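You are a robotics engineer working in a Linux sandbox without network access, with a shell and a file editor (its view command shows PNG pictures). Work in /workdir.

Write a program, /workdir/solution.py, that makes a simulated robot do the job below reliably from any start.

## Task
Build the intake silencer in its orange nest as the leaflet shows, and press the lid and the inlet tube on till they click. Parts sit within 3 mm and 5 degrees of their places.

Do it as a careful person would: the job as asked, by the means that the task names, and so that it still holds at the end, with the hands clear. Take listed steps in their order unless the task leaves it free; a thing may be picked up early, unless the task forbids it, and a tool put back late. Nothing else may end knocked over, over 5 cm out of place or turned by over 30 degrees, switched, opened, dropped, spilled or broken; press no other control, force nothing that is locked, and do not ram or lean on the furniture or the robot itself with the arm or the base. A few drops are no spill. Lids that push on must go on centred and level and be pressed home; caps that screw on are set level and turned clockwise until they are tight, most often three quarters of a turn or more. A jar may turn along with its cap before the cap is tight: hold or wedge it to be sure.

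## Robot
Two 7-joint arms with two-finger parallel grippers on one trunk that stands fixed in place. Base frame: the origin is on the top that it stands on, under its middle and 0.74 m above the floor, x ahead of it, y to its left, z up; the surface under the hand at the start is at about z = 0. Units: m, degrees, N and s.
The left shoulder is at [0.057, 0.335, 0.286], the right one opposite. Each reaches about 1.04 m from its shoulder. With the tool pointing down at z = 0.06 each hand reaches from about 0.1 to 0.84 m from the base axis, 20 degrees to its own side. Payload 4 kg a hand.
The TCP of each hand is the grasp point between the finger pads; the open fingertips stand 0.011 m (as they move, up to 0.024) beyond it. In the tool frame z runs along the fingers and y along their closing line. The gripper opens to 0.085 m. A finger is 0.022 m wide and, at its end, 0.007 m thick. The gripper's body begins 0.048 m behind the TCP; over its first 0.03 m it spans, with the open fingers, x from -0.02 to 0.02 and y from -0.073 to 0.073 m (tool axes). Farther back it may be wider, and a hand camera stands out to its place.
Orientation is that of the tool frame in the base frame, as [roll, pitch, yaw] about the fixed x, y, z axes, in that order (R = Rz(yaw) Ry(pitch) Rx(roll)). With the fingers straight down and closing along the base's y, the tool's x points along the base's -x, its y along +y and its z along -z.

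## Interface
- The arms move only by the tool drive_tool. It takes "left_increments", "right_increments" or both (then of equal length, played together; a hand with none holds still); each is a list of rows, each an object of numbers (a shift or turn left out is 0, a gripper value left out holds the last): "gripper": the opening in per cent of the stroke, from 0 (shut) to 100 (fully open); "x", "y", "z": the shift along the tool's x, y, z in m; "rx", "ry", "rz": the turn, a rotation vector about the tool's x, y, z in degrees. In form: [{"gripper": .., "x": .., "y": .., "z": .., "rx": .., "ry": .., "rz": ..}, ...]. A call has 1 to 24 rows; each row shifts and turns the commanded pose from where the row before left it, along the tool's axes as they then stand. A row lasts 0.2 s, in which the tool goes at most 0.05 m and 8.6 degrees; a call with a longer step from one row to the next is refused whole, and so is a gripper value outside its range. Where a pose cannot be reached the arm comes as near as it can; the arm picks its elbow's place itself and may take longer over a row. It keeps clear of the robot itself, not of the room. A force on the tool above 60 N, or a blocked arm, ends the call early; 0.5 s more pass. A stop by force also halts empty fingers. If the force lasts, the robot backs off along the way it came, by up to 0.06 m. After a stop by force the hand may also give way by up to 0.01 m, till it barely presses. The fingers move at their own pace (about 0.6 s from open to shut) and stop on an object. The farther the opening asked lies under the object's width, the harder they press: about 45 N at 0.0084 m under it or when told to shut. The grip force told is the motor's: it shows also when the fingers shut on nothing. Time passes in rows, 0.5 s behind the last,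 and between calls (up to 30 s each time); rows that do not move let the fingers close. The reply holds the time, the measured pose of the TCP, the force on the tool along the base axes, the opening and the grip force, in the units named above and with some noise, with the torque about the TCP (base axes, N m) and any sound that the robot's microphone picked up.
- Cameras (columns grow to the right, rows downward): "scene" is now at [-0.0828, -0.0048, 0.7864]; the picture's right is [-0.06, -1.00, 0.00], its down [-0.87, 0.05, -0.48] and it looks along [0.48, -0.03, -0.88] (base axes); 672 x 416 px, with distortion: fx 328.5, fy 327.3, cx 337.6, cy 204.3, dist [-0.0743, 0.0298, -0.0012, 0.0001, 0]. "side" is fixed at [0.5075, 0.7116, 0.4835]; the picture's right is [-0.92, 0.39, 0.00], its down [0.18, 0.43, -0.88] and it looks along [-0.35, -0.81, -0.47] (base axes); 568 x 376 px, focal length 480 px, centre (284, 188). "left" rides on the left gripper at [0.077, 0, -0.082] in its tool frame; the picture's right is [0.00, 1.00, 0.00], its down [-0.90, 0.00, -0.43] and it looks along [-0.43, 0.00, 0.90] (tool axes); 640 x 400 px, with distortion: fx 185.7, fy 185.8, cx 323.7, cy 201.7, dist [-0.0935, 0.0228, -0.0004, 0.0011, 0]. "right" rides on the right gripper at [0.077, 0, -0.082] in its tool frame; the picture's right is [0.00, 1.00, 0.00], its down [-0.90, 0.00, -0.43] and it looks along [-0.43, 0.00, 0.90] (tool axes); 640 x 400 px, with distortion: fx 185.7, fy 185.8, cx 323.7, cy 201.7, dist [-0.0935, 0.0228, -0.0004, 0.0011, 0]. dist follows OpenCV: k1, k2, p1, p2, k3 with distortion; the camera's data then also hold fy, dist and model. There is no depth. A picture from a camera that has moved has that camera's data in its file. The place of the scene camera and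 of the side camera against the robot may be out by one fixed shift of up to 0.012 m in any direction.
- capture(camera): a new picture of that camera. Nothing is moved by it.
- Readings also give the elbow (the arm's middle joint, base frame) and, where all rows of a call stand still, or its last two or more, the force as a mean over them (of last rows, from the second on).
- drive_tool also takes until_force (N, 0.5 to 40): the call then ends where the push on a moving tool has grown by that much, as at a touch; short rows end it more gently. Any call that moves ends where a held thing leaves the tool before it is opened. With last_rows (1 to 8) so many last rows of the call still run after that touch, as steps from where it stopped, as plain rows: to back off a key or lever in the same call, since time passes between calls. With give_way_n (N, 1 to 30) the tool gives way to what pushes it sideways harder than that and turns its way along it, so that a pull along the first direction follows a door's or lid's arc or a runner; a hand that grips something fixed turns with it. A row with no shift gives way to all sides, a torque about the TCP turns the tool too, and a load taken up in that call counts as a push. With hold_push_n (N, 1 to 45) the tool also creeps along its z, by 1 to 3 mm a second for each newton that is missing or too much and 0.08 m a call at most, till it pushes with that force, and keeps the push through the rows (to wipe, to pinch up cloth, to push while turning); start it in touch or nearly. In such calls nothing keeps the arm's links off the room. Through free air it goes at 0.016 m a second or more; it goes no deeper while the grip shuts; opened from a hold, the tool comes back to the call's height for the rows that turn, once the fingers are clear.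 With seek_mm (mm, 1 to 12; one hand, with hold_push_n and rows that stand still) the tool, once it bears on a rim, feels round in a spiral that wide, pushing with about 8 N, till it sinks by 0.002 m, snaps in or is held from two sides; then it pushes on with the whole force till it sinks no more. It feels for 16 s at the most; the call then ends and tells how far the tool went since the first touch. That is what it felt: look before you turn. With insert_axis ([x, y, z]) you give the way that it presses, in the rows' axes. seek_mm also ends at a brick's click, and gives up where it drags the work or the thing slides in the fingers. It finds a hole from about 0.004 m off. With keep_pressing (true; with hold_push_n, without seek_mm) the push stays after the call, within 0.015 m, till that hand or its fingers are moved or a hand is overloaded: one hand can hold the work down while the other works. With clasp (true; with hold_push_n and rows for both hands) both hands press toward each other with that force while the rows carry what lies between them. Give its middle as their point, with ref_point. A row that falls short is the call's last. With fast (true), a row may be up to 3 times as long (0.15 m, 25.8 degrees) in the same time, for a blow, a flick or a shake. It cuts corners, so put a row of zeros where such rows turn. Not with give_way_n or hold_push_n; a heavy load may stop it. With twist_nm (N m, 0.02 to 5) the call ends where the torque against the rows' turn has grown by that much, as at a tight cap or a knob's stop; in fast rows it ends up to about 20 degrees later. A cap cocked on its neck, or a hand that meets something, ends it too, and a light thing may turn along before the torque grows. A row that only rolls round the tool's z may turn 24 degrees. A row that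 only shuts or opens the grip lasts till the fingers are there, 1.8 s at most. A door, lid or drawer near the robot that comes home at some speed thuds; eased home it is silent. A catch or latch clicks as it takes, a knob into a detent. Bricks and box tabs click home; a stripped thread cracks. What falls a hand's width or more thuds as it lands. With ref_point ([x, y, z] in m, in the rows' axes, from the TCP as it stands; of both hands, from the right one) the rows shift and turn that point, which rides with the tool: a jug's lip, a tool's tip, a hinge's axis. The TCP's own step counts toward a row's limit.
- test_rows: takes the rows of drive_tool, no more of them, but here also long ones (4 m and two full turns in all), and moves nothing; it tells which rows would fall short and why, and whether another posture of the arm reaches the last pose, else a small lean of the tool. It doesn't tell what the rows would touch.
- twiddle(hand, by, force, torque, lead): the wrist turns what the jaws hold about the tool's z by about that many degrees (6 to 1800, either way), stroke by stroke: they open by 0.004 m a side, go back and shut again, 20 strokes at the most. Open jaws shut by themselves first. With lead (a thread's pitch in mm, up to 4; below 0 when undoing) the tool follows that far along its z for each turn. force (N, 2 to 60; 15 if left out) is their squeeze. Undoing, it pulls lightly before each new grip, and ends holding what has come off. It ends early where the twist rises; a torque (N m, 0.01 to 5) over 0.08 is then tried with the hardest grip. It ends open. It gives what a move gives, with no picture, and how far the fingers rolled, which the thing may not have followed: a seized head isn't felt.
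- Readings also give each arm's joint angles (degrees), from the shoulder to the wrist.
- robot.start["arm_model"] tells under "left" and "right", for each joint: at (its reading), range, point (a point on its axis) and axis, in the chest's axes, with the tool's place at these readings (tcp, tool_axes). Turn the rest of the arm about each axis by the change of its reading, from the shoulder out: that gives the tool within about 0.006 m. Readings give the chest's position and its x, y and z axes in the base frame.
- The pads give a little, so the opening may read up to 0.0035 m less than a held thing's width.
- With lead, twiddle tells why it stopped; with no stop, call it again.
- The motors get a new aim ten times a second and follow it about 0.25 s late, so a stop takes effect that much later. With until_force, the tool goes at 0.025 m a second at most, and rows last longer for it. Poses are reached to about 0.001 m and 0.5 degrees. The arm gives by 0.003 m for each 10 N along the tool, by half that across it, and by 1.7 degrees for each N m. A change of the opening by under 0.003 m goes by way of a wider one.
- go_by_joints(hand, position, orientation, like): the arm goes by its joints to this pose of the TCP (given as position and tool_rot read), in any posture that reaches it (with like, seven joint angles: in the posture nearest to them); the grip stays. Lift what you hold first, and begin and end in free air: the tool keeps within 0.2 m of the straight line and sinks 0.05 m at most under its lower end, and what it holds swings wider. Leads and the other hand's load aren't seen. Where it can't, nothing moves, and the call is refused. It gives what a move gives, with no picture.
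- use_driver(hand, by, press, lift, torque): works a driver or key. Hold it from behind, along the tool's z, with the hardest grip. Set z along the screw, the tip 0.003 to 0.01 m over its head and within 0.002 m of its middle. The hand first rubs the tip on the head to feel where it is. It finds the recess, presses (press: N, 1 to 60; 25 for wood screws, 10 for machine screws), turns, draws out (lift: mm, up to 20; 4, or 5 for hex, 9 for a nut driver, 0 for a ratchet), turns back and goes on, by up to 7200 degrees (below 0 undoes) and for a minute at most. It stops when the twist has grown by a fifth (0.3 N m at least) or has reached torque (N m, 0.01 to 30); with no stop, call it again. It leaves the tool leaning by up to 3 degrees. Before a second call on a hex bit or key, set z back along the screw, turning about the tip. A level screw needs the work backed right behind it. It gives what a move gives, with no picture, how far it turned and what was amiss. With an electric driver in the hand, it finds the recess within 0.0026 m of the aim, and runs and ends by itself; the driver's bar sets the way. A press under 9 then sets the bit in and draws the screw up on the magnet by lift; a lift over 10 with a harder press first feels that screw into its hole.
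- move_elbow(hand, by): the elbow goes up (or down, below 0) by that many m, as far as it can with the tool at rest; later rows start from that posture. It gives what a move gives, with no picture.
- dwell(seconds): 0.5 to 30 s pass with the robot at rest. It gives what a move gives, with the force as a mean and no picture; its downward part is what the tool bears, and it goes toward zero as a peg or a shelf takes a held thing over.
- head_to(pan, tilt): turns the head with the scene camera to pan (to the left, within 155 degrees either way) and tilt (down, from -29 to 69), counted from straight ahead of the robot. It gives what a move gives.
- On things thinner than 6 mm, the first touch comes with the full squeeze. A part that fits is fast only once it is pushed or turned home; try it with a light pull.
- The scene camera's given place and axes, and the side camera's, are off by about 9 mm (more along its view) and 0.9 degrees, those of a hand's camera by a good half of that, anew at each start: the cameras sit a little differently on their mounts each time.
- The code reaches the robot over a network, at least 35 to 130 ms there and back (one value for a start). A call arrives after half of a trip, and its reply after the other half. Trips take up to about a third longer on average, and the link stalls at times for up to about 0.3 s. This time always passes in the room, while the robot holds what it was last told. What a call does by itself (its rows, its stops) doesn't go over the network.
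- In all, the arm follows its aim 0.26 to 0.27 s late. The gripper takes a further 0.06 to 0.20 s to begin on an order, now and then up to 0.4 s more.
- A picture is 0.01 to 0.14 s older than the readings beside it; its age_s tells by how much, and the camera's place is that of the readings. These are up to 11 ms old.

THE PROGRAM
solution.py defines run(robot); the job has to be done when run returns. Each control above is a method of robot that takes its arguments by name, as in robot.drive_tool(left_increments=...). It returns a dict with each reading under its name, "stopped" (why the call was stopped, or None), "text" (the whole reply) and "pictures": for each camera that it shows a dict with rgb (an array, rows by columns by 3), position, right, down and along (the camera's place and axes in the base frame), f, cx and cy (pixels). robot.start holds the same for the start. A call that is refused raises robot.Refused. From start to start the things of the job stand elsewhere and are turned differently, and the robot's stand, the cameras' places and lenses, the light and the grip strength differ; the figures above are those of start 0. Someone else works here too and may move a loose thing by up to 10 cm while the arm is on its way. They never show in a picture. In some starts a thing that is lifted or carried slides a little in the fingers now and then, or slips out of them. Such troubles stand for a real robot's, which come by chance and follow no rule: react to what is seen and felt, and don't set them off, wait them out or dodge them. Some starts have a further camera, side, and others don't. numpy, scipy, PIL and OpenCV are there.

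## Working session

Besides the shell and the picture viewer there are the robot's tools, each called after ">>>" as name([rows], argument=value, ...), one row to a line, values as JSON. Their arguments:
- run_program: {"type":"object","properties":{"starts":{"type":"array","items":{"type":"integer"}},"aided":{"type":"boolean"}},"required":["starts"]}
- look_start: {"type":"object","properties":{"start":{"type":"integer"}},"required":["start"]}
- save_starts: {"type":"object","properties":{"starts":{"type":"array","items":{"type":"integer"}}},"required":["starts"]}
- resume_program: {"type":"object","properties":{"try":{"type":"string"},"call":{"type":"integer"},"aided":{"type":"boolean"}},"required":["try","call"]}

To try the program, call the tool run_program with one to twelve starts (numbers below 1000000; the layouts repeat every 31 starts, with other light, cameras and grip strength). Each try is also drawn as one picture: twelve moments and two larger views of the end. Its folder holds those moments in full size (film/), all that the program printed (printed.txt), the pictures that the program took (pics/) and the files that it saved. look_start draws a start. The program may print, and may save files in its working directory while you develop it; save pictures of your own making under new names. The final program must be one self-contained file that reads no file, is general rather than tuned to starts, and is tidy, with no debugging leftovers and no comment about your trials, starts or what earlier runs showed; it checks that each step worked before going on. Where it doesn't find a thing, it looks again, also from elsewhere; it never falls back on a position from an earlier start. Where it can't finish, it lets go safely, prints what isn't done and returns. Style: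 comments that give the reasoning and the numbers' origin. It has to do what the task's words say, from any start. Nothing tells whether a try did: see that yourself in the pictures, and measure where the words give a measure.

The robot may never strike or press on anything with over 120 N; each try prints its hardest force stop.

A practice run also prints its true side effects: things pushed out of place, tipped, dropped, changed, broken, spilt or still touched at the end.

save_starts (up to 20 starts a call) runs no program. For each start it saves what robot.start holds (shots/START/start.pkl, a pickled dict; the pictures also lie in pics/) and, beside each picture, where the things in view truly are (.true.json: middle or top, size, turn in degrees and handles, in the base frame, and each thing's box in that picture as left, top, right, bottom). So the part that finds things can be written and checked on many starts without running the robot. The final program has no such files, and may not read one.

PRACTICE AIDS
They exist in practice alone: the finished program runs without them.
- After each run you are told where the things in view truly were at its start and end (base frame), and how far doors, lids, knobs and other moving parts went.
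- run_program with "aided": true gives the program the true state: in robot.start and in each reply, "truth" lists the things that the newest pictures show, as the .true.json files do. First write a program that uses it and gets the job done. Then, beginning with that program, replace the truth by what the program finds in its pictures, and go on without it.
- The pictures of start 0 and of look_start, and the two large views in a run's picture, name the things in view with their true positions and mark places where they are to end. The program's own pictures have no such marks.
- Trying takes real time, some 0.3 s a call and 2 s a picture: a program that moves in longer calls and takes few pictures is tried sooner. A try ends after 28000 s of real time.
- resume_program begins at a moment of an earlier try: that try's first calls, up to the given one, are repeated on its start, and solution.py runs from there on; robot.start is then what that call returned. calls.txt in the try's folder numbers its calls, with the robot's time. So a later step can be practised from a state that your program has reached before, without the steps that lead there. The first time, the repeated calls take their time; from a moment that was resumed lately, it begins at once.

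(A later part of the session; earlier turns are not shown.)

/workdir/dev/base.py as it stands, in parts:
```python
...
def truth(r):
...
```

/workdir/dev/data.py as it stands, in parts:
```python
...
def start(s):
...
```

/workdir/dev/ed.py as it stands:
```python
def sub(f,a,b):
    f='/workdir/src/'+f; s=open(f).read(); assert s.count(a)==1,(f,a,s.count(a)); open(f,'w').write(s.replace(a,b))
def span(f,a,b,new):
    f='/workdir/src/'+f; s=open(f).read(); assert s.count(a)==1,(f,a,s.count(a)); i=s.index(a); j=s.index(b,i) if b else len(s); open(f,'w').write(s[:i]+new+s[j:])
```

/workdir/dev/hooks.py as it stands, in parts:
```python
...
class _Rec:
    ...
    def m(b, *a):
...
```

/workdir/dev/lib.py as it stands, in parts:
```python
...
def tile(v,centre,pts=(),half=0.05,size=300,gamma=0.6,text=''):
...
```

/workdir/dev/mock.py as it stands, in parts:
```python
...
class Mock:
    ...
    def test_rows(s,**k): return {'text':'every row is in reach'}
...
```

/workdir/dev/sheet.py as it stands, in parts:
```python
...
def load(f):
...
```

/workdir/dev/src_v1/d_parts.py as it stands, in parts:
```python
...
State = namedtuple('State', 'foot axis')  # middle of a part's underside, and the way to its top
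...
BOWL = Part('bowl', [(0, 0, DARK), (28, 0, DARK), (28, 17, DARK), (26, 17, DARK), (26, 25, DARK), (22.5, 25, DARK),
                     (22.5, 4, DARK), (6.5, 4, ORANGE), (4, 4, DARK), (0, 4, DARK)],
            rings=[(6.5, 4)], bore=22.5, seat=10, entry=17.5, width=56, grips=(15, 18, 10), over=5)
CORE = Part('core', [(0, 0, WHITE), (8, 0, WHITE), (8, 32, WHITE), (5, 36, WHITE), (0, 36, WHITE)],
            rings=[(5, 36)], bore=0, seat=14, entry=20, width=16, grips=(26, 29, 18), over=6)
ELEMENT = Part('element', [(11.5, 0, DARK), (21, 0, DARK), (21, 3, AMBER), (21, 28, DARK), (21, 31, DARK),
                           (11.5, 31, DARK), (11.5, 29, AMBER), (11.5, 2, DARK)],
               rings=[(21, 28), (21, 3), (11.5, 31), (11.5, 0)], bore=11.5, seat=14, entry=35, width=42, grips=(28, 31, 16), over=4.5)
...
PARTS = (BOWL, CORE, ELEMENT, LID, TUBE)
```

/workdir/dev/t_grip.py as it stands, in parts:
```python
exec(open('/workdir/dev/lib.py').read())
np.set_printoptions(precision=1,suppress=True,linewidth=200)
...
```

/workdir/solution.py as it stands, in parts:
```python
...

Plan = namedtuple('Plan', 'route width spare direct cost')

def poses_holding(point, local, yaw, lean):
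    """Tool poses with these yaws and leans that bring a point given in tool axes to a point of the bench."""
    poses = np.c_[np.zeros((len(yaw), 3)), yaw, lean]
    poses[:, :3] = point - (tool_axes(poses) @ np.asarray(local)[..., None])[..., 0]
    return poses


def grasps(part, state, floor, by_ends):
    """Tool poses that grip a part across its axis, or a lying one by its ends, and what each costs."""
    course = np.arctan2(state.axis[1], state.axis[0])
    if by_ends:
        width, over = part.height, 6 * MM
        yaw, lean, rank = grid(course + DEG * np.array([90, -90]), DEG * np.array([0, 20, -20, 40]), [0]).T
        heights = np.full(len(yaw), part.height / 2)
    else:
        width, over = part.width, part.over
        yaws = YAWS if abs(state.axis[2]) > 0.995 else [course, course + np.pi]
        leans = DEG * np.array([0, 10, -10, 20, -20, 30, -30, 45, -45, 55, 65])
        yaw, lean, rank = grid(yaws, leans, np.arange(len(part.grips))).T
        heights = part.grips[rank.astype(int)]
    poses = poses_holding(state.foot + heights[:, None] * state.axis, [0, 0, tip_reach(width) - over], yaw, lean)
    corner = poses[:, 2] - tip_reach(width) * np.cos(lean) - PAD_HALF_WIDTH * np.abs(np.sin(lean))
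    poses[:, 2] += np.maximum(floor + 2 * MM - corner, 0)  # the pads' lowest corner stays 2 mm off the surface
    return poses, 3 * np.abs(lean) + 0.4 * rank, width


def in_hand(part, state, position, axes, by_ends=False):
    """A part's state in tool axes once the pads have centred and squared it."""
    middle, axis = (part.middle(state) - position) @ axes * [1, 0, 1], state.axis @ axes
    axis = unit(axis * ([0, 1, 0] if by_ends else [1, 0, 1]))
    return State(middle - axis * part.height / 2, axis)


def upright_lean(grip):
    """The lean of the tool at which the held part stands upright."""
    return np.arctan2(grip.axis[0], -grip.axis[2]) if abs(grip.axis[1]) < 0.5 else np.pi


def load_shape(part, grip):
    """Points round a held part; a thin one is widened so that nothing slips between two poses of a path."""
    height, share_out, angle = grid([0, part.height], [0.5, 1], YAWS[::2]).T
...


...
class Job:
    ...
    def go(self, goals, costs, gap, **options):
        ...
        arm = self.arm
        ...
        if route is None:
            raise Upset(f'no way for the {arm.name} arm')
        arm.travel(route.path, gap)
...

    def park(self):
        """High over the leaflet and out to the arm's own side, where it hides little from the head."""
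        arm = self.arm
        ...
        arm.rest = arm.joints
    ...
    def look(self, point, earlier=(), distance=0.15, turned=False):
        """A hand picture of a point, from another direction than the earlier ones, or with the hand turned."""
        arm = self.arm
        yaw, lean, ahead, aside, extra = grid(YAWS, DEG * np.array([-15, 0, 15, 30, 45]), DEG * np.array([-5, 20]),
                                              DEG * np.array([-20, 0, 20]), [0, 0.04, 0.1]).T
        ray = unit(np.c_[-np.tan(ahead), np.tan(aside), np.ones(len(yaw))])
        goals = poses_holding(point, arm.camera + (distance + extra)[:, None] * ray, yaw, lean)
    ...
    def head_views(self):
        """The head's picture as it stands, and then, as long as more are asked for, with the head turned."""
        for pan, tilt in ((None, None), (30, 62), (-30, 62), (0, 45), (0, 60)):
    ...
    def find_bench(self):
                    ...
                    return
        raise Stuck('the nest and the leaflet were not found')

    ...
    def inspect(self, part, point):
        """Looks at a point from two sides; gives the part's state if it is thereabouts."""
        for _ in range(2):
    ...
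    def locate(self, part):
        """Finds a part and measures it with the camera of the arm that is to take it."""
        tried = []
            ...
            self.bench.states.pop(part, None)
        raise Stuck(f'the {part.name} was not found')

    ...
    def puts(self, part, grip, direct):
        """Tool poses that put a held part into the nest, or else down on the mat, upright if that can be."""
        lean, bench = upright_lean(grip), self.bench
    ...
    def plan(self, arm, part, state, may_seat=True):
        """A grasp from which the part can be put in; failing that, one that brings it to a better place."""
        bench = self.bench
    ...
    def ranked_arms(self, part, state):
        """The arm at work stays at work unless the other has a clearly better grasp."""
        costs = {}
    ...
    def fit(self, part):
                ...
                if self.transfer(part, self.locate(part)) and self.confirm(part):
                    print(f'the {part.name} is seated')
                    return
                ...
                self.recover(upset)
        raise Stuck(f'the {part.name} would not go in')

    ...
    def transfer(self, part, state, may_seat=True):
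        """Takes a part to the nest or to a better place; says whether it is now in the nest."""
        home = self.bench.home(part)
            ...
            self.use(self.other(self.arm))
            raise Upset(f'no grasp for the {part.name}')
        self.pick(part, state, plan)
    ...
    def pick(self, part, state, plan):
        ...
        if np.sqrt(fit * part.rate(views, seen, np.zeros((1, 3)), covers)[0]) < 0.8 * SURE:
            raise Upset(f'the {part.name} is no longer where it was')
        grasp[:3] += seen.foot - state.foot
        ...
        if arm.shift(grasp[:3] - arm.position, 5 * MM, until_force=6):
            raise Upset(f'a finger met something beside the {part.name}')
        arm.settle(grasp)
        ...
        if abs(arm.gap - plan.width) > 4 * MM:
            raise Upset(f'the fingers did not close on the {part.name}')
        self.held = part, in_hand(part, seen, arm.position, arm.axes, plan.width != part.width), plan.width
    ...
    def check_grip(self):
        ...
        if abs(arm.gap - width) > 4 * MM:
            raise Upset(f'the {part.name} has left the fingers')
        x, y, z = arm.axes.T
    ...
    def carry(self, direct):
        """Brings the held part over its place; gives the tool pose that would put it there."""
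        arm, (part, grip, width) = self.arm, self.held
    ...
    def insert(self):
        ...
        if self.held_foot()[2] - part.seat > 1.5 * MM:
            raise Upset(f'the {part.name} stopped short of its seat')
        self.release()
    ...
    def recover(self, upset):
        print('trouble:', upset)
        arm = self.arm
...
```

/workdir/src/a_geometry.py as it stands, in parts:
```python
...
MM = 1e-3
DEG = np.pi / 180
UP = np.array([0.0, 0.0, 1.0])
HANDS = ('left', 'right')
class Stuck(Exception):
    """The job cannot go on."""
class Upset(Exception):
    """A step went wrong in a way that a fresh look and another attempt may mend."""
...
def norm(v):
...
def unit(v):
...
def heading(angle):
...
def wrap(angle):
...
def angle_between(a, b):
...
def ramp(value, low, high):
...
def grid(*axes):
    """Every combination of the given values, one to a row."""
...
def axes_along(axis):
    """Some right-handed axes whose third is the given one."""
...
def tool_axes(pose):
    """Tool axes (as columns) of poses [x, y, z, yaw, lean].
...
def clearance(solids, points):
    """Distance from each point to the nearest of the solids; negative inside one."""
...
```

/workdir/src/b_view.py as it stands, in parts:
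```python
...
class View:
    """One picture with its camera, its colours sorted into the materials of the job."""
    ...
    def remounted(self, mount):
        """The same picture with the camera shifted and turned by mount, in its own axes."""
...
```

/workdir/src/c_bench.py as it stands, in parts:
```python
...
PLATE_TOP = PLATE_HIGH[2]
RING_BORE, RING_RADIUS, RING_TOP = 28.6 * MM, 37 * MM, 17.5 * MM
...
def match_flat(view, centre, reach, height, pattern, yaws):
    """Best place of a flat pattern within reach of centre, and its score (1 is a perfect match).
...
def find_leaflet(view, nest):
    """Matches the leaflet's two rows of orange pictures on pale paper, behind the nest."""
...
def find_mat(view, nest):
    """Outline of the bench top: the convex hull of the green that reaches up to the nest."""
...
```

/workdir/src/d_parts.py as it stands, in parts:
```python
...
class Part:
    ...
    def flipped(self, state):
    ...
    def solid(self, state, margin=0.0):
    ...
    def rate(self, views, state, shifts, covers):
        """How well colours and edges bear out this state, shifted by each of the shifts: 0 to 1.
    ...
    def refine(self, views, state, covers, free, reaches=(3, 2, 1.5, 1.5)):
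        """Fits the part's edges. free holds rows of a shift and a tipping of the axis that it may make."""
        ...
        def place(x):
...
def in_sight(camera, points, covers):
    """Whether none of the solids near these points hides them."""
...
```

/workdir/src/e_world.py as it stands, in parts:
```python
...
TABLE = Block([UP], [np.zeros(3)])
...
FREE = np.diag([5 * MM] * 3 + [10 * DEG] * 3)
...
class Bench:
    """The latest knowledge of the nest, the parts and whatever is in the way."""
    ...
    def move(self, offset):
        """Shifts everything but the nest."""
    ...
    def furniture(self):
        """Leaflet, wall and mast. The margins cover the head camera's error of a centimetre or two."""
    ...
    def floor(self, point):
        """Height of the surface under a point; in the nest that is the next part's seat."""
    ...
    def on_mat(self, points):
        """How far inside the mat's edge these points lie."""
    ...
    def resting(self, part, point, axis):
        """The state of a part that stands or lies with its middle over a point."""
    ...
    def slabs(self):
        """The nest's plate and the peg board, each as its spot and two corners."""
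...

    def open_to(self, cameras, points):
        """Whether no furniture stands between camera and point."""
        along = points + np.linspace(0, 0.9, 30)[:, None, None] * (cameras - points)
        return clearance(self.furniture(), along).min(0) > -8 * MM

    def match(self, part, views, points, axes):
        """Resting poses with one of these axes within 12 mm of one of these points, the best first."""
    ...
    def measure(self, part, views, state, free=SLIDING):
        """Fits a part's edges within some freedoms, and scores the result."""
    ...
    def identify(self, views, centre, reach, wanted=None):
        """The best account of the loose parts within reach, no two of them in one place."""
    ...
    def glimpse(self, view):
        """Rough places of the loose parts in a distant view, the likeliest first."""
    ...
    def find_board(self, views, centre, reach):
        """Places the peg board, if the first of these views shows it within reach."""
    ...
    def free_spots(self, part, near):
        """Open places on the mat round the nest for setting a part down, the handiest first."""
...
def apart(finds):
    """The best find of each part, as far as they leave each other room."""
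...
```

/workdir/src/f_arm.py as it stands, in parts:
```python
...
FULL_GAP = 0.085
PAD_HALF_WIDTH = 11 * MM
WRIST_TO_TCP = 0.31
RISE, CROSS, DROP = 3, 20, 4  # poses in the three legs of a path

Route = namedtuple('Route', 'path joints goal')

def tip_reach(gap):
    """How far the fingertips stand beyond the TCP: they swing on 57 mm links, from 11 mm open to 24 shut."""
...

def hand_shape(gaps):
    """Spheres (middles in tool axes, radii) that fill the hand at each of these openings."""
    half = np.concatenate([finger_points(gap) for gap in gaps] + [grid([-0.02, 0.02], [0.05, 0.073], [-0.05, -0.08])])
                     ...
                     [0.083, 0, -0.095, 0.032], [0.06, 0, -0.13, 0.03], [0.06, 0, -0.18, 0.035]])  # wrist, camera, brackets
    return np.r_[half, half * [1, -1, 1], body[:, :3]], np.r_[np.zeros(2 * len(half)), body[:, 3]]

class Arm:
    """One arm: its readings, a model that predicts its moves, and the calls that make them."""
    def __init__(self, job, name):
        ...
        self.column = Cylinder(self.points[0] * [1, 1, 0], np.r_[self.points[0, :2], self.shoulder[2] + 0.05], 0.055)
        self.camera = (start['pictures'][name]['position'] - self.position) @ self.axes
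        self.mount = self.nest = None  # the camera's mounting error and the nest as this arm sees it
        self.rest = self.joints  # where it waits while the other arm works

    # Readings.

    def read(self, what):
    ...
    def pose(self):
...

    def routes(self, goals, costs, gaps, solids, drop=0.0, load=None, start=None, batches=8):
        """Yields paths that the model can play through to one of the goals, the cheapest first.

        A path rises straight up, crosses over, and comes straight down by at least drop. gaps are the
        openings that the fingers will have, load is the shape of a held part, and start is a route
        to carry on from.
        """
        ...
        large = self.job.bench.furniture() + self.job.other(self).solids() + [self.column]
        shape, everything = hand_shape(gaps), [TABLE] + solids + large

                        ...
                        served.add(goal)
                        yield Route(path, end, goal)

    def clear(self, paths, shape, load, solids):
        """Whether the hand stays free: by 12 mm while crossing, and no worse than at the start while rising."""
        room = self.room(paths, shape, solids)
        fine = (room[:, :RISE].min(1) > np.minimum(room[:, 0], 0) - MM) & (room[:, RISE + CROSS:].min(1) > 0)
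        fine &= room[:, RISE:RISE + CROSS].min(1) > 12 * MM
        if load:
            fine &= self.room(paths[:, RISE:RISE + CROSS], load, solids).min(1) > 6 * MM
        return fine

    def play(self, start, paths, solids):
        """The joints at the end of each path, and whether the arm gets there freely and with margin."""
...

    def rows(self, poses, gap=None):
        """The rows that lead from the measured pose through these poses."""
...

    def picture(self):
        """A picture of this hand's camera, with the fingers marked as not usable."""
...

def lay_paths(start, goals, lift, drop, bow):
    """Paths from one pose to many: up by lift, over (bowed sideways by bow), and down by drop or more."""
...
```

```bash
cd /workdir/dev && cat > /tmp/e2.py <<'E'
import sys; sys.path.insert(0,'/workdir/dev')
from ed import *
span('e_world.py','    def open_to(self, cameras, points):','    def match(','''    def open_to(self, cameras, points):
        """Whether no furniture stands between camera and point. Only the head's own pole is farther than 0.4 m."""
        reach = np.minimum(0.9 * norm(cameras - points), 0.4)[..., None] * unit(cameras - points)
        return clearance(self.furniture(), points + np.linspace(0, 1, 30)[:, None, None] * reach).min(0) > -8 * MM

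''')
# ---- arm
sub('f_arm.py',"Route = namedtuple('Route', 'path joints goal')","Route = namedtuple('Route', 'path hover joints goal')")
sub('f_arm.py','''def hand_shape(gaps):
    """Spheres (middles in tool axes, radii) that fill the hand at each of these openings."""''','''def hand_shape(gaps, slack=0.0):
    """Spheres (middles in tool axes, radii) that fill the hand at each of these openings, less some slack."""''')
sub('f_arm.py','np.r_[np.zeros(2 * len(half)), body[:, 3]]','np.r_[np.zeros(2 * len(half)), body[:, 3]] - slack')
sub('f_arm.py','''        self.rest = self.joints  # where it waits while the other arm works
''','''        self.rest = self.joints  # where it waits while the other arm works
        self.aim = self.position, self.axes  # the commanded pose, from which the next rows count
''')
sub('f_arm.py','''    def routes(self, goals, costs, gaps, solids, drop=0.0, load=None, start=None, batches=8):''','''    def routes(self, goals, costs, shape, solids, drop=0.0, load=None, start=None, batches=8):''')
sub('f_arm.py','''by at least drop. gaps are the
        openings that the fingers will have, load is the shape of a held part, and start is a route
        to carry on from.''','''by at least drop. shape is
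        that of the hand, load that of a held part, and start is a route to carry on from.''')
sub('f_arm.py','shape, everything = hand_shape(gaps), [TABLE] + solids + large','everything = [TABLE] + solids + large')
sub('f_arm.py','yield Route(path, end, goal)','yield Route(path, path[-1, 2] + drop, end, goal)')
span('f_arm.py','    def clear(self','    def play(','''    def clear(self, paths, shape, load, solids):
        """Whether the hand stays free: by 12 mm while crossing, and no worse than at the start while rising."""
        room = self.room(paths, shape, solids)
        fine = (room[:, :RISE].min(1) > np.minimum(room[:, 0], 0) - MM) & (room[:, RISE + CROSS:].min(1) > 0)
        fine &= room[:, RISE:RISE + CROSS].min(1) > 12 * MM
        if load:
            fine &= self.room(paths[:, RISE:RISE + CROSS], load, solids).min(1) > HEADROOM - MM
        return fine

''')
sub('f_arm.py','''WRIST_TO_TCP = 0.31
''','''WRIST_TO_TCP = 0.31
HEADROOM = 16 * MM  # under a carried part: enough if it slides a centimetre, little if it falls
''')
span('f_arm.py','    def rows(self, poses','    def picture(self)','''    def rows(self, frames):
        """The rows that lead from the commanded pose through frames, each a position and tool axes."""
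        rows = []
        for (position, axes), (target, turned) in zip([self.aim] + frames, frames):
            step = np.r_[(target - position) @ axes, Rotation.from_matrix(axes.T @ turned).as_rotvec(degrees=True)]
            rows.append(dict(zip(('x', 'y', 'z', 'rx', 'ry', 'rz'), step.tolist())))
        return rows

    def play_rows(self, rows, **options):
        """Says whether the rows ended at a touch that was asked for. Any other stop is an upset."""
        stop = self.job.call('drive_tool', **{f'{self.name}_increments': rows}, **options)
        if stop and (not options or 'left the tool' in stop):
            self.aim = self.position, self.axes
            raise Upset(stop.split(';')[0])
        return bool(stop)

    def drive(self, frames, gap=None, **options):
        """Goes through frames and keeps track of the commanded pose; says whether a touch ended that."""
        grip = {} if gap is None else {'gripper': 100 * min(gap / FULL_GAP, 1.0)}
        for first in range(0, len(frames), 24):
            touched = self.play_rows([row | grip for row in self.rows(frames[first:first + 24])], **options)
            position, axes = frames[first:first + 24][-1]
            if touched:  # guarded moves are vertical, and the aim stays on their line
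                self.aim = np.r_[position[:2], self.position[2]], axes
                return True
            # Each move lands about half a millimetre off at random, so one reading is only part of the
            # truth. Under a load the arm gives, and the reading says nothing about the aim.
            miss, turn = self.position - position, Rotation.from_matrix(axes.T @ self.axes).as_rotvec()
            trust = 0.0 if norm(self.read('force')) > 4 else 0.4 if norm(miss) < 2.5 * MM else 1.0
            self.aim = position + trust * miss, axes @ Rotation.from_rotvec(trust * turn).as_matrix()
        return False

    def allowed(self, *routes):
        """Asks the controller, which knows the robot's own body better than the model does."""
        keys = [RISE - 1, *range(RISE + 1, RISE + CROSS, 2), -1]  # twelve rows a route
        rows = self.rows([frame(pose) for route in routes for pose in route.path[keys]])
        return 'fall short' not in self.job.robot.test_rows(**{f'{self.name}_increments': rows})['text']

    def travel(self, route, gap=None, step=0.04):
        """Follows a route as far as its hover height, easing in and out so that the arm's lag cuts no corner."""
        path, poses = route.path.copy(), []
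        path[RISE + CROSS:, 2] = np.maximum(path[RISE + CROSS:, 2], route.hover)
        for leg in (path[:RISE], path[RISE - 1:RISE + CROSS], path[RISE + CROSS - 1:]):
            change = np.diff(leg, axis=0)
            effort = np.r_[0, np.cumsum(np.maximum(norm(change[:, :3]) / step, norm(change[:, 3:]) / (7.5 * DEG)))]
            if effort[-1] > 0.02:
                count = int(effort[-1]) + 3
                pace = np.minimum(np.minimum(np.arange(count), np.arange(count)[::-1]) + 0.6, 1.6) / 1.6
                along = np.cumsum(pace) / pace.sum() * effort[-1]
                poses += list(np.stack([np.interp(along, effort, column) for column in leg.T], 1))
        self.drive([frame(pose) for pose in poses + [path[-1]] * 2], gap)
        if norm(self.position - path[-1, :3]) > 0.012 or angle_between(self.axes[:, 2], frame(path[-1])[1][:, 2]) > 4 * DEG:
            raise Upset(f'the {self.name} arm fell short')

    def plumb(self, height, step, over=None, **options):
        """Moves straight up or down to a height in rows of at most step, exactly over a pose if one is given."""
        position, axes = self.aim if over is None else frame(over)
        heights = np.linspace(self.aim[0][2], height, int(abs(height - self.aim[0][2]) / step) + 2)
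        return self.drive([(np.r_[position[:2], z], axes) for z in [*heights, height]], **options)

    def seek(self, force):
        """Feels round for the way in, straight down, and then pushes with this force."""
        self.play_rows([{'x': 0.0}] * 4, hold_push_n=force, seek_mm=3, insert_axis=(-UP @ self.axes).tolist())
        self.aim = self.position, self.axes

    def open_to(self, gap):
        self.play_rows([{'gripper': 100 * min(gap / FULL_GAP, 1.0)}])

''')
sub('f_arm.py','''def lay_paths(''','''def frame(pose):
    return pose[:3], tool_axes(pose)


def lay_paths(''')
E
python3 /tmp/e2.py
cat > /workdir/src/g_job.py <<'E'
# ------------------------------------------------------------------------------------- gripping

YAWS = DEG * np.arange(0, 360, 15)
RELEASE = 6 * MM  # the fingers open by this much to let go; more would touch the bowl's wall round the core
SURE = 0.55  # a measured part is believed when more than half of its edges and colours agree

Plan = namedtuple('Plan', 'route width spare direct cost')
Load = namedtuple('Load', 'part grip width')  # grip is the part's state in tool axes


def poses_holding(point, local, yaw, lean):
    """Tool poses with these yaws and leans that bring a point given in tool axes to a point of the bench."""
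    poses = np.c_[np.zeros((len(yaw), 3)), yaw, lean]
    poses[:, :3] = point - (tool_axes(poses) @ np.asarray(local)[..., None])[..., 0]
    return poses


def grasps(part, state, floor, by_ends):
    """Tool poses that grip a part across its axis, or a lying one by its ends, and what each costs."""
    course = np.arctan2(state.axis[1], state.axis[0])
    if by_ends:
        width, over = part.height, 6 * MM
        yaw, lean, rank = grid(course + DEG * np.array([90, -90]), DEG * np.array([0, 20, -20, 40]), [0]).T
        heights = np.full(len(yaw), part.height / 2)
    else:
        width, over = part.width, part.over
        yaws = YAWS if abs(state.axis[2]) > 0.995 else [course, course + np.pi]
        leans = DEG * np.array([0, 10, -10, 20, -20, 30, -30, 45, -45, 55, 65])
        yaw, lean, rank = grid(yaws, leans, np.arange(len(part.grips))).T
        heights = part.grips[rank.astype(int)]
    poses = poses_holding(state.foot + heights[:, None] * state.axis, [0, 0, tip_reach(width) - over], yaw, lean)
    corner = poses[:, 2] - tip_reach(width) * np.cos(lean) - PAD_HALF_WIDTH * np.abs(np.sin(lean))
    poses[:, 2] += np.maximum(floor + 2 * MM - corner, 0)  # the pads' lowest corner stays 2 mm off the surface
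    return poses, 3 * np.abs(lean) + 0.4 * rank, width


def in_hand(part, state, position, axes, by_ends):
    """A part's state in tool axes once the pads have centred and squared it."""
    middle, axis = (part.middle(state) - position) @ axes * [1, 0, 1], state.axis @ axes
    axis = unit(axis * ([0, 1, 0] if by_ends else [1, 0, 1]))
    return State(middle - axis * part.height / 2, axis)


def upright_lean(grip):
    """The lean of the tool at which the held part stands upright."""
    return np.arctan2(grip.axis[0], -grip.axis[2]) if abs(grip.axis[1]) < 0.5 else np.pi


def load_shape(part, grip):
    """Points round a held part; a thin one is widened so that nothing slips between two poses of a path."""
    height, share_out, angle = grid([0, part.height], [0.5, 1], YAWS[::2]).T
    points = (share_out * max(part.radius, 0.014))[:, None] * heading(angle) + height[:, None] * UP
    return grip.foot + points @ axes_along(grip.axis).T, np.zeros(len(points))


# -------------------------------------------------------------------------------------- the job

class Job:
    def __init__(self, robot):
        self.robot, self.reading = robot, robot.start
        self.arms = [Arm(self, name) for name in HANDS]
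        self.arm = self.bench = self.load = None  # the arm at work, what is known of the bench, what is held
        self.head_offset = np.zeros(3)
        self.last_seen = {}
        self.clicked = False  # whether the part that is being fitted has been heard to click

    def call(self, tool, **arguments):
        try:
            self.reading = getattr(self.robot, tool)(**arguments)
        except self.robot.Refused as refusal:
            raise Upset(str(refusal)) from refusal
        sounds = ' '.join(line for line in self.reading['text'].splitlines() if line.startswith('heard'))
        self.clicked |= 'snap' in sounds or 'click' in sounds
        return self.reading['stopped']

    def other(self, arm):
        return self.arms[arm is self.arms[0]]

    def build(self):
        self.find_bench()
        for self.arm in self.arms:
            self.persist(self.park)
        self.survey(next(self.head_views()))
        first = min(self.arms, key=lambda arm: norm(arm.shoulder - self.last_seen.get(BOWL, self.bench.nest.origin)))
        for arm in (self.other(first), first):  # both now, while the ring is still empty
            self.persist(self.calibrate, arm)
        for part in PARTS[1:]:  # nothing is carried before it is known what is in the way
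            if part not in self.bench.states:
                self.persist(self.locate, part)
        rounds = dict.fromkeys(PARTS, 0)
        while len(self.bench.seated) < len(PARTS):
            part = PARTS[len(self.bench.seated)]
            rounds[part] += 1
            if rounds[part] > 12:  # turning a part over takes three rounds, and each mishap one more
                raise Stuck(f'the {part.name} would not go in')
            try:
                self.advance(part)
            except Upset as upset:
                self.recover(upset)

    def persist(self, step, *arguments):
        for _ in range(3):
            try:
                return step(*arguments)
            except Upset as upset:
                self.recover(upset)
        raise Stuck(f'the {self.arm.name} arm could not {step.__name__}')

    def advance(self, part):
        """One round of the work on a part."""
        blocker = self.bench.blocker(part)
        if blocker:
            self.transfer(blocker, may_seat=False)
        elif part.snaps and self.clicked or self.transfer(part):
            if part.snaps and not self.clicked:
                self.push_home(part)
            self.confirm(part)

    # Moving about.

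    def go(self, goals, costs, gap, drop=0.0):
        """Takes the cheapest route that model and controller both accept; gives the goal that it leads to."""
        arm = self.arm
        routes = arm.routes(goals, costs, hand_shape([arm.gap, gap]), self.bench.things(), drop)
        route = next(filter(arm.allowed, itertools.islice(routes, 12)), None)
        if route is None:
            raise Upset(f'no way for the {arm.name} arm')
        arm.travel(route, gap)
        return route.path[-1]

    def park(self):
        """High over the leaflet and out to the arm's own side, where it hides little from the head."""
        arm = self.arm
        goals = grid([0.3, 0.36, 0.42], np.sign(arm.shoulder[1]) * np.array([0.2, 0.26, 0.32, 0.38]), [0.34],
                     DEG * np.array([150, 180, 210]), [0])
        self.go(goals, 15 * (0.38 - np.abs(goals[:, 1])) + 3 * np.abs(goals[:, 0] - 0.36), FULL_GAP)
        arm.rest = arm.joints

    def make_way(self):
        if norm(self.arm.joints - self.arm.rest) > 2 * DEG:
            self.park()

    def use(self, arm):
        if arm is not self.arm:
            self.make_way()
        self.arm = arm
        self.bench.nest = arm.nest or self.bench.nest

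    def look(self, point, earlier=(), distance=0.15, turned=False):
        """A hand picture of a point, from another direction than the earlier ones, or with the hand turned.

        The camera looks 25 degrees off the tool's axis, toward the fingers; the point is kept near the
        middle of the picture, where the calibration is best. The open fingers stay above any loose part.
        """
        arm = self.arm
        yaw, lean, ahead, aside, extra = grid(YAWS, DEG * np.array([-15, 0, 15, 30, 45]), DEG * np.array([5, 22]),
                                              DEG * np.array([-20, 0, 20]), [0, 0.015, 0.04, 0.1]).T
        ray = unit(np.c_[-np.tan(ahead), np.tan(aside), np.ones(len(yaw))])
        goals = poses_holding(point, arm.camera + (distance + extra)[:, None] * ray, yaw, lean)
        cameras = goals[:, :3] + tool_axes(goals) @ arm.camera
        slant = angle_between(cameras - point, UP)
        good = (slant < 45 * DEG) & (goals[:, 2] > 0.075) & self.bench.open_to(cameras, point)
        costs = 20 * extra + np.abs(lean) + 2 * np.abs(slant - 25 * DEG) + np.abs(aside) + 1.5 * np.abs(ahead - 22 * DEG)
        stack = [part.solid(self.bench.home(part)) for part in self.bench.seated]
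        if stack and norm((point - self.bench.nest.origin)[:2]) > RING_BORE:
            costs += 3 * ~in_sight(cameras, np.tile(point, (len(cameras), 1)), stack)
        for view in earlier:
            good &= angle_between(cameras - point, view.position - point) > 25 * DEG
        if turned:
            turn = np.min([np.abs(wrap(yaw - np.arctan2(-view.axes[0, 0], view.axes[1, 0]))) for view in earlier], 0)
            costs += 3 * ramp(turn, 80 * DEG, 0)
        self.go(goals[good], costs[good], FULL_GAP)
        return arm.picture()

    def look_twice(self, point, distance=0.15):
        first = self.look(point, [], distance)
        return [first, self.look(point, [first], distance)]

    # Finding things.

    def head_views(self):
        """The head's picture as it stands, and then, as long as more are asked for, with the head turned."""
        for pan, tilt in ((None, None), (30, 62), (-30, 62), (0, 45), (0, 60)):
            if pan is not None:
                self.call('head_to', pan=pan, tilt=tilt)
            view = View(self.robot.capture(camera='scene')['pictures']['scene'])
            view.position = view.position + self.head_offset
            yield view

    def find_bench(self):
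        for view in itertools.chain([View(self.robot.start['pictures']['scene'])], self.head_views()):
            nest, _ = match_flat(view, (0.42, 0), 0.45, PLATE_TOP, nest_pattern, YAWS)
            nest, score = match_flat(view, nest.origin, 0.02, PLATE_TOP, nest_pattern, nest.yaw + DEG * np.arange(-12, 13, 3))
            if score > 0.4:
                leaflet, score = find_leaflet(view, nest)
                if score > 0.35:
                    self.bench = Bench(nest, leaflet, find_mat(view, nest))
                    return
        raise Stuck('the nest and the leaflet were not found')

    def survey(self, view):
        """Notes the peg board, and the parts of unknown place that the head shows clearly; gives all its guesses."""
        bench = self.bench
        if not bench.board:
            bench.find_board([view], bench.nest.origin, 0.45)
        guesses = bench.glimpse(view)
        for part, find in apart(guesses).items():
            if find.score > 0.7 and part not in bench.states:
                self.note(part, find.state)
        return guesses

    def note(self, part, state):
        self.bench.states[part], self.last_seen[part] = state, part.middle(state)

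    def calibrate(self, arm):
        """Four or more views of the nest, far and near, with the hand turned a quarter round each time."""
        self.use(arm)
        bench, views = self.bench, []
        for distance in (0.24, 0.15, 0.22, 0.14, 0.2, 0.16):
            views.append(self.look(bench.nest.origin + PLATE_TOP * UP, views[-2:], distance, turned=bool(views)))
            if len(views) >= 4:
                mount, nest, fit = calibrate(views, bench.nest)
                if fit > 0.75:
                    break
        if fit < 0.6:
            raise Upset(f'the {arm.name} camera does not agree with itself about the nest')
        if self.other(arm).mount is None:  # whatever the head saw is off by about as much as the nest was
            self.head_offset = nest.origin - bench.nest.origin
            bench.move(self.head_offset)
            self.last_seen = {part: point + self.head_offset for part, point in self.last_seen.items()}
        arm.mount, arm.nest, bench.nest = mount, nest, nest
        self.study([view.remounted(mount) for view in views[::-1]], nest.origin)

    def study(self, views, point, wanted=None):
        """Measures and notes whatever these views show round a point; gives the wanted part's state."""
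        self.bench.find_board(views, point, 0.13)
        finds = self.bench.identify(views, point, 0.13, wanted)
        states = {part: find.state for part, find in finds.items() if find.score > SURE}
        for part, state in states.items():
            self.note(part, state)
        return states.get(wanted)

    def inspect(self, part, point):
        """Looks at a point from two sides; gives the part's state if it is thereabouts."""
        state = self.study(self.look_twice(point), point, part)
        if state and norm(part.middle(state) - point) > 0.04:  # too near the picture's edge for a good measure
            state = self.study(self.look_twice(part.middle(state)), part.middle(state), part)
        return state

    def leads(self, part):
        """Places to look for a part: where it was, where the head sees its like, and at last all round the nest."""
        bench = self.bench
        if part in self.last_seen:
            yield self.last_seen[part]
        for view in self.unhindered_head_views():
            known = [other.middle(state) for other, state in bench.states.items() if other is not part]
            points = [part.middle(find.state) for find in self.survey(view) if find.part is part]
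            yield from [point for point in points if all(norm(point - other) > 0.025 for other in known)][:3]
        yield from (spot.origin + 0.025 * UP for spot, _, _ in bench.slabs())
        for point in bench.nest.origin + np.r_[0.16 * heading(YAWS[::4]), 0.32 * heading(YAWS[::2])] + 0.02 * UP:
            if bench.on_mat(point) > 0 and clearance(bench.furniture(), point) > 0.02:
                yield point

    def unhindered_head_views(self):
        views = self.head_views()
        while self.make_way() is None and (view := next(views, None)):
            yield view

    def locate(self, part):
        """Finds a part and measures it with the camera of the arm that is to take it."""
        visits = []
        for point in self.leads(part):
            if sum(norm(point - old) < 0.03 for old in visits) > 1:  # a second look may succeed; a third will not
                continue
            visits.append(point)
            guess = self.bench.states.get(part) or self.bench.resting(part, point, UP)
            for arm in self.ranked_arms(part, guess):
                try:
                    self.use(arm)
                    state = self.inspect(part, point)
                except Upset as upset:
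                    self.recover(upset)
                    continue
                if state:
                    return state
                break
            self.bench.states.pop(part, None)
        raise Stuck(f'the {part.name} was not found')

    # Planning.

    def puts(self, part, grip, direct):
        """Tool poses that put a held part into the nest, or else down on the mat, upright if that can be."""
        lean, bench = upright_lean(grip), self.bench
        upright = abs(lean) < 50 * DEG  # the hand cannot lean farther over the table
        if direct:
            yaw = YAWS if upright else YAWS[:0]
            return poses_holding(bench.home(part).foot, grip.foot, yaw, np.full(len(yaw), lean)), np.zeros(len(yaw))
        height = part.height / 2
        if not upright:  # the part goes on its side, for another grasp
            lean, height = (lean - np.sign(lean) * 90 * DEG) * (abs(grip.axis[1]) < 0.5), part.radius
        spots = bench.free_spots(part, self.last_seen[part])[:24:3]
        rank, yaw = grid(np.arange(len(spots)), YAWS).T
        return poses_holding(spots[rank.astype(int)] + height * UP, part.middle(grip), yaw, np.full(len(yaw), lean)), 0.15 * rank

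    def carries(self, arm, load, direct, start=None):
        """Routes for a held part. The real grip may be 1.5 mm off the planned one, and is granted that."""
        bench, (part, grip, width) = self.bench, load
        top = max([RING_TOP] + [other.seat + other.height for other in bench.seated])
        return arm.routes(*self.puts(part, grip, direct), hand_shape([width, width + RELEASE], 0.0 if start else 1.5 * MM),
                          bench.things(skip=part), HEADROOM + (top - part.seat if direct else 4 * MM),
                          load_shape(part, grip), start, batches=4 if start else 8)

    def plan(self, arm, part, state, may_seat=True):
        """A grasp from which the part can be put in; failing that, one that brings it to a better place."""
        bench = self.bench
        things = bench.things(skip=part)
        lying = abs(state.axis[2]) < 0.2
        ways = [(True, False)] * may_seat + [(False, False)] + [(False, True)] * int(lying)
        for (direct, by_ends), spare in itertools.product(ways, (0.02, 0.007)):
            poses, costs, width = grasps(part, state, bench.floor(part.middle(state)), by_ends)
            grips = [in_hand(part, state, *frame(pose), by_ends) for pose in poses]
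            verdicts = {}  # many grasps give the same grip, and so the same prospects at the other end
            for i, grip in enumerate(grips):
                key = tuple(np.round(np.r_[grip.foot, 0.03 * grip.axis], 4))
                if key not in verdicts:
                    puts = self.puts(part, grip, direct)[0][:len(YAWS)]
                    room = arm.room(puts, hand_shape([width, width + RELEASE]), [TABLE] + things)
                    lean = abs(upright_lean(grip))
                    verdicts[key] = np.inf if not (room > 0.5 * MM).any() else 3 * min(lean, 2.0) + 3 * (lean > 50 * DEG)
                costs[i] += verdicts[key]
            good = np.flatnonzero(np.isfinite(costs))
            drop = max(0.035, (2 * part.radius if lying else part.height) + 5 * MM)
            picks = arm.routes(poses[good], costs[good], hand_shape([width, width + spare]),
                               things + [part.solid(state, -3 * MM)], drop)
            for pick in itertools.islice(picks, 10):
                for carry in itertools.islice(self.carries(arm, Load(part, grips[good[pick.goal]], width), direct, pick), 2):
                    if arm is not self.arm or arm.allowed(pick, carry):
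                        return Plan(pick, width, spare, direct, costs[good[pick.goal]] + 4 * (not direct))
        return None

    def ranked_arms(self, part, state):
        """The arm at work stays at work unless the other has a clearly better grasp."""
        costs = {}
        for arm in (self.arm, self.other(self.arm)):
            plan = self.plan(arm, part, state)
            costs[arm] = (plan.cost if plan else 99) + 0.7 * (arm is not self.arm)
            if costs[arm] < 0.7:
                return [arm, self.other(arm)]
        return sorted(costs, key=costs.get)

    # Handling.

    def transfer(self, part, may_seat=True):
        """Takes a part to the nest or to a better place; says whether it is now in the nest."""
        state = self.locate(part)
        plan = self.plan(self.arm, part, state, may_seat)
        if plan is None:
            self.use(self.other(self.arm))
            raise Upset(f'no grasp for the {part.name}')
        self.pick(part, state, plan)
        if plan.direct:
            self.insert()
        else:
            self.set_down()
        return plan.direct

    def pick(self, part, state, plan):
        arm, grasp = self.arm, plan.route.path[-1]
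        arm.travel(plan.route, plan.width + plan.spare)
        find = self.bench.measure(part, [arm.picture()], state)  # someone may have moved it meanwhile
        if find.score < 0.7 * SURE or norm(part.middle(find.state) - part.middle(state)) > 3 * MM:
            raise Upset(f'the {part.name} is no longer where it was')
        if arm.plumb(grasp[2], 4 * MM, grasp, until_force=6):
            raise Upset(f'a finger met something beside the {part.name}')
        arm.open_to(0)
        if abs(arm.gap - plan.width) > 4 * MM:  # the pads give by up to 3.5 mm
            arm.open_to(plan.width + plan.spare)
            raise Upset(f'the fingers did not close on the {part.name}')
        self.load = Load(part, in_hand(part, state, arm.position, arm.axes, plan.width != part.width), plan.width)
        self.bench.states.pop(part)

    def held_state(self):
        return State(self.arm.position + self.arm.axes @ self.load.grip.foot, self.arm.axes @ self.load.grip.axis)

    def holding(self):
        return self.load is not None and self.arm.gap > 0.7 * self.load.width  # the bowl may hang by its spigot

    def carry(self, direct):
        """Brings the held part over its place; gives the tool pose that would put it there."""
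        arm = self.arm
        route = next(filter(arm.allowed, itertools.islice(self.carries(arm, self.load, direct), 12)), None)
        if route is None:
            raise Upset(f'no way to carry the {self.load.part.name}')
        arm.travel(route, step=0.03)
        return route.path[-1]

    def check_grip(self):
        """Sees whether the upright part in the fingers has slid along its axis, and allows for that."""
        arm, (part, grip, _) = self.arm, self.load
        if not self.holding():
            raise Upset(f'the {part.name} has left the fingers')
        state, views = self.held_state(), [arm.picture()]
        covers, shifts = self.bench.covers(part, part.middle(state)), np.arange(-14, 9)[:, None] * MM * state.axis
        across = arm.axes[:, 1]  # one view cannot tell depth from height, but the pads hold the part sideways
        free = np.array([np.r_[3 * MM * state.axis, 0, 0, 0], np.r_[0.5 * MM * across, 0, 0, 0],
                         np.r_[0.3 * MM * np.cross(across, state.axis), 0, 0, 0], np.r_[0, 0, 0, 3 * DEG * across]])
        seen, fit = max((part.refine(views, State(state.foot + shift, state.axis), covers, free, (2, 1.5, 1.5))
                         for shift in (0, shifts[part.rate(views, state, shifts, covers).argmax()])), key=lambda result: result[1])
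        slide = (part.middle(seen) - part.middle(state)) @ state.axis
        if fit > 0.5 and abs(slide) > 2 * MM:  # less is within the error of this measure
            self.load = self.load._replace(grip=State(grip.foot + slide * grip.axis, grip.axis))

    def excess(self):
        """How far the held part is above its seat."""
        return self.held_state().foot[2] - self.load.part.seat

    def lower(self, depth, force, step=2 * MM, over=None):
        """Goes down until it meets this force; slowly, since the arm's lag adds 4 N for each 5 mm/s."""
        self.arm.plumb(self.arm.position[2] - depth, step, over, until_force=force)

    def insert(self):
        """Lowers the part by touch. It is let go only once it is in, for on a rim it would topple."""
        arm, part = self.arm, self.load.part
        goal = self.carry(direct=True)
        hover, self.clicked = arm.position[2], False
        for _ in range(3):
            self.check_grip()
            self.lower(self.excess() + 3 * MM, 4, over=goal)
            if not self.clicked and (part.snaps or self.excess() > 1.5 * MM):
                arm.seek(18 if part.snaps else 10)  # the pads hold some 25 N before they slip
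            if part.snaps and not self.clicked and self.excess() < part.catch:
                self.lower(self.excess() + 8 * MM, 18, MM)
            if self.clicked or self.excess() < part.catch:
                return self.release()
            arm.plumb(hover, 5 * MM)
        raise Upset(f'the {part.name} stopped short of its seat')

    def push_home(self, part):
        """Presses on the middle of a part with the shut fingertips, which can push harder than the pads hold."""
        top = self.bench.home(part).foot + (part.height + part.catch + 2 * MM) * UP
        goal = self.go(poses_holding(top, [0, 0, tip_reach(0)], YAWS, 0 * YAWS), 0 * YAWS, 0, drop=0.02)
        hover = self.arm.position[2]
        self.lower(hover - goal[2] + part.catch + 4 * MM, 4, over=goal)
        self.lower(part.catch + 0.012, 36, MM)  # the arm gives 11 mm under that force
        self.arm.plumb(hover, 8 * MM)
        if not self.clicked:
            raise Upset(f'the {part.name} did not click')

    def set_down(self):
        goal = self.carry(direct=False)
        self.lower(self.arm.position[2] - goal[2] + 4 * MM, 3, over=goal)
        self.release()

    def release(self):
        """Takes the load off, opens a little and rises clear."""
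        arm, (part, _, width) = self.arm, self.load
        if arm.read('force')[2] > 4:
            arm.plumb(arm.position[2], 3 * MM)
        self.note(part, self.held_state())
        self.load = None
        arm.open_to(width + RELEASE)
        arm.plumb(arm.position[2] + part.height + 0.01, 0.012)

    def confirm(self, part):
        """Counts a part as seated if two pictures show it well within the task's 3 mm and 5 degrees."""
        bench, home = self.bench, self.bench.home(part)
        views = self.look_twice(home.foot + part.height * UP, 0.14)
        level = bench.measure(part, views, home)
        state = bench.measure(part, views, level.state, FREE).state
        if level.score < max(0.8 * SURE, bench.measure(part, views, part.flipped(home)).score):
            raise Upset(f'the {part.name} is not seen upright in the nest')
        if norm(part.middle(state) - part.middle(home)) > 2.8 * MM or angle_between(state.axis, UP) > 4 * DEG:
            raise Upset(f'the {part.name} does not sit true')
        bench.states[part], self.clicked = home, False
        if part in (CORE, ELEMENT):  # the part before is still loose, and still to be seen
            before = bench.seated[-1]
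            if bench.measure(before, views, bench.home(before)).score < 0.3:
                bench.states.pop(bench.seated.pop())
                raise Upset(f'the {before.name} has left the nest')
        bench.seated.append(part)
        print(f'the {part.name} is seated')

    def recover(self, upset):
        """Ends with empty fingers, clear of everything."""
        print('trouble:', upset)
        arm = self.arm
        for step in (self.set_down, self.put_down_here):
            try:
                if self.holding():
                    return step()
            except Upset as again:
                print('trouble:', again)
        if self.load:
            self.last_seen[self.load.part], self.load = np.r_[arm.position[:2], 0.015], None
        if arm.position[2] < 0.15:
            arm.plumb(arm.position[2] + 0.04, 0.015, until_force=20)

    def put_down_here(self):
        self.lower(self.held_state().foot[2] + self.load.part.height, 4)
        self.release()

    def finish(self):
        """Takes the hand away and tells what is left to do."""
        if self.arm:
            self.persist(self.make_way)


def run(robot):
    job = Job(robot)
    for stage in (job.build, job.finish):
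        try:
            stage()
        except (Stuck, Upset) as reason:
            print('stopped:', reason)
    left = PARTS[len(job.bench.seated) if job.bench else 0:]
    print('not done: ' + ', '.join(part.name for part in left) if left else 'the silencer is built')
E
```

```text
(no output)
```

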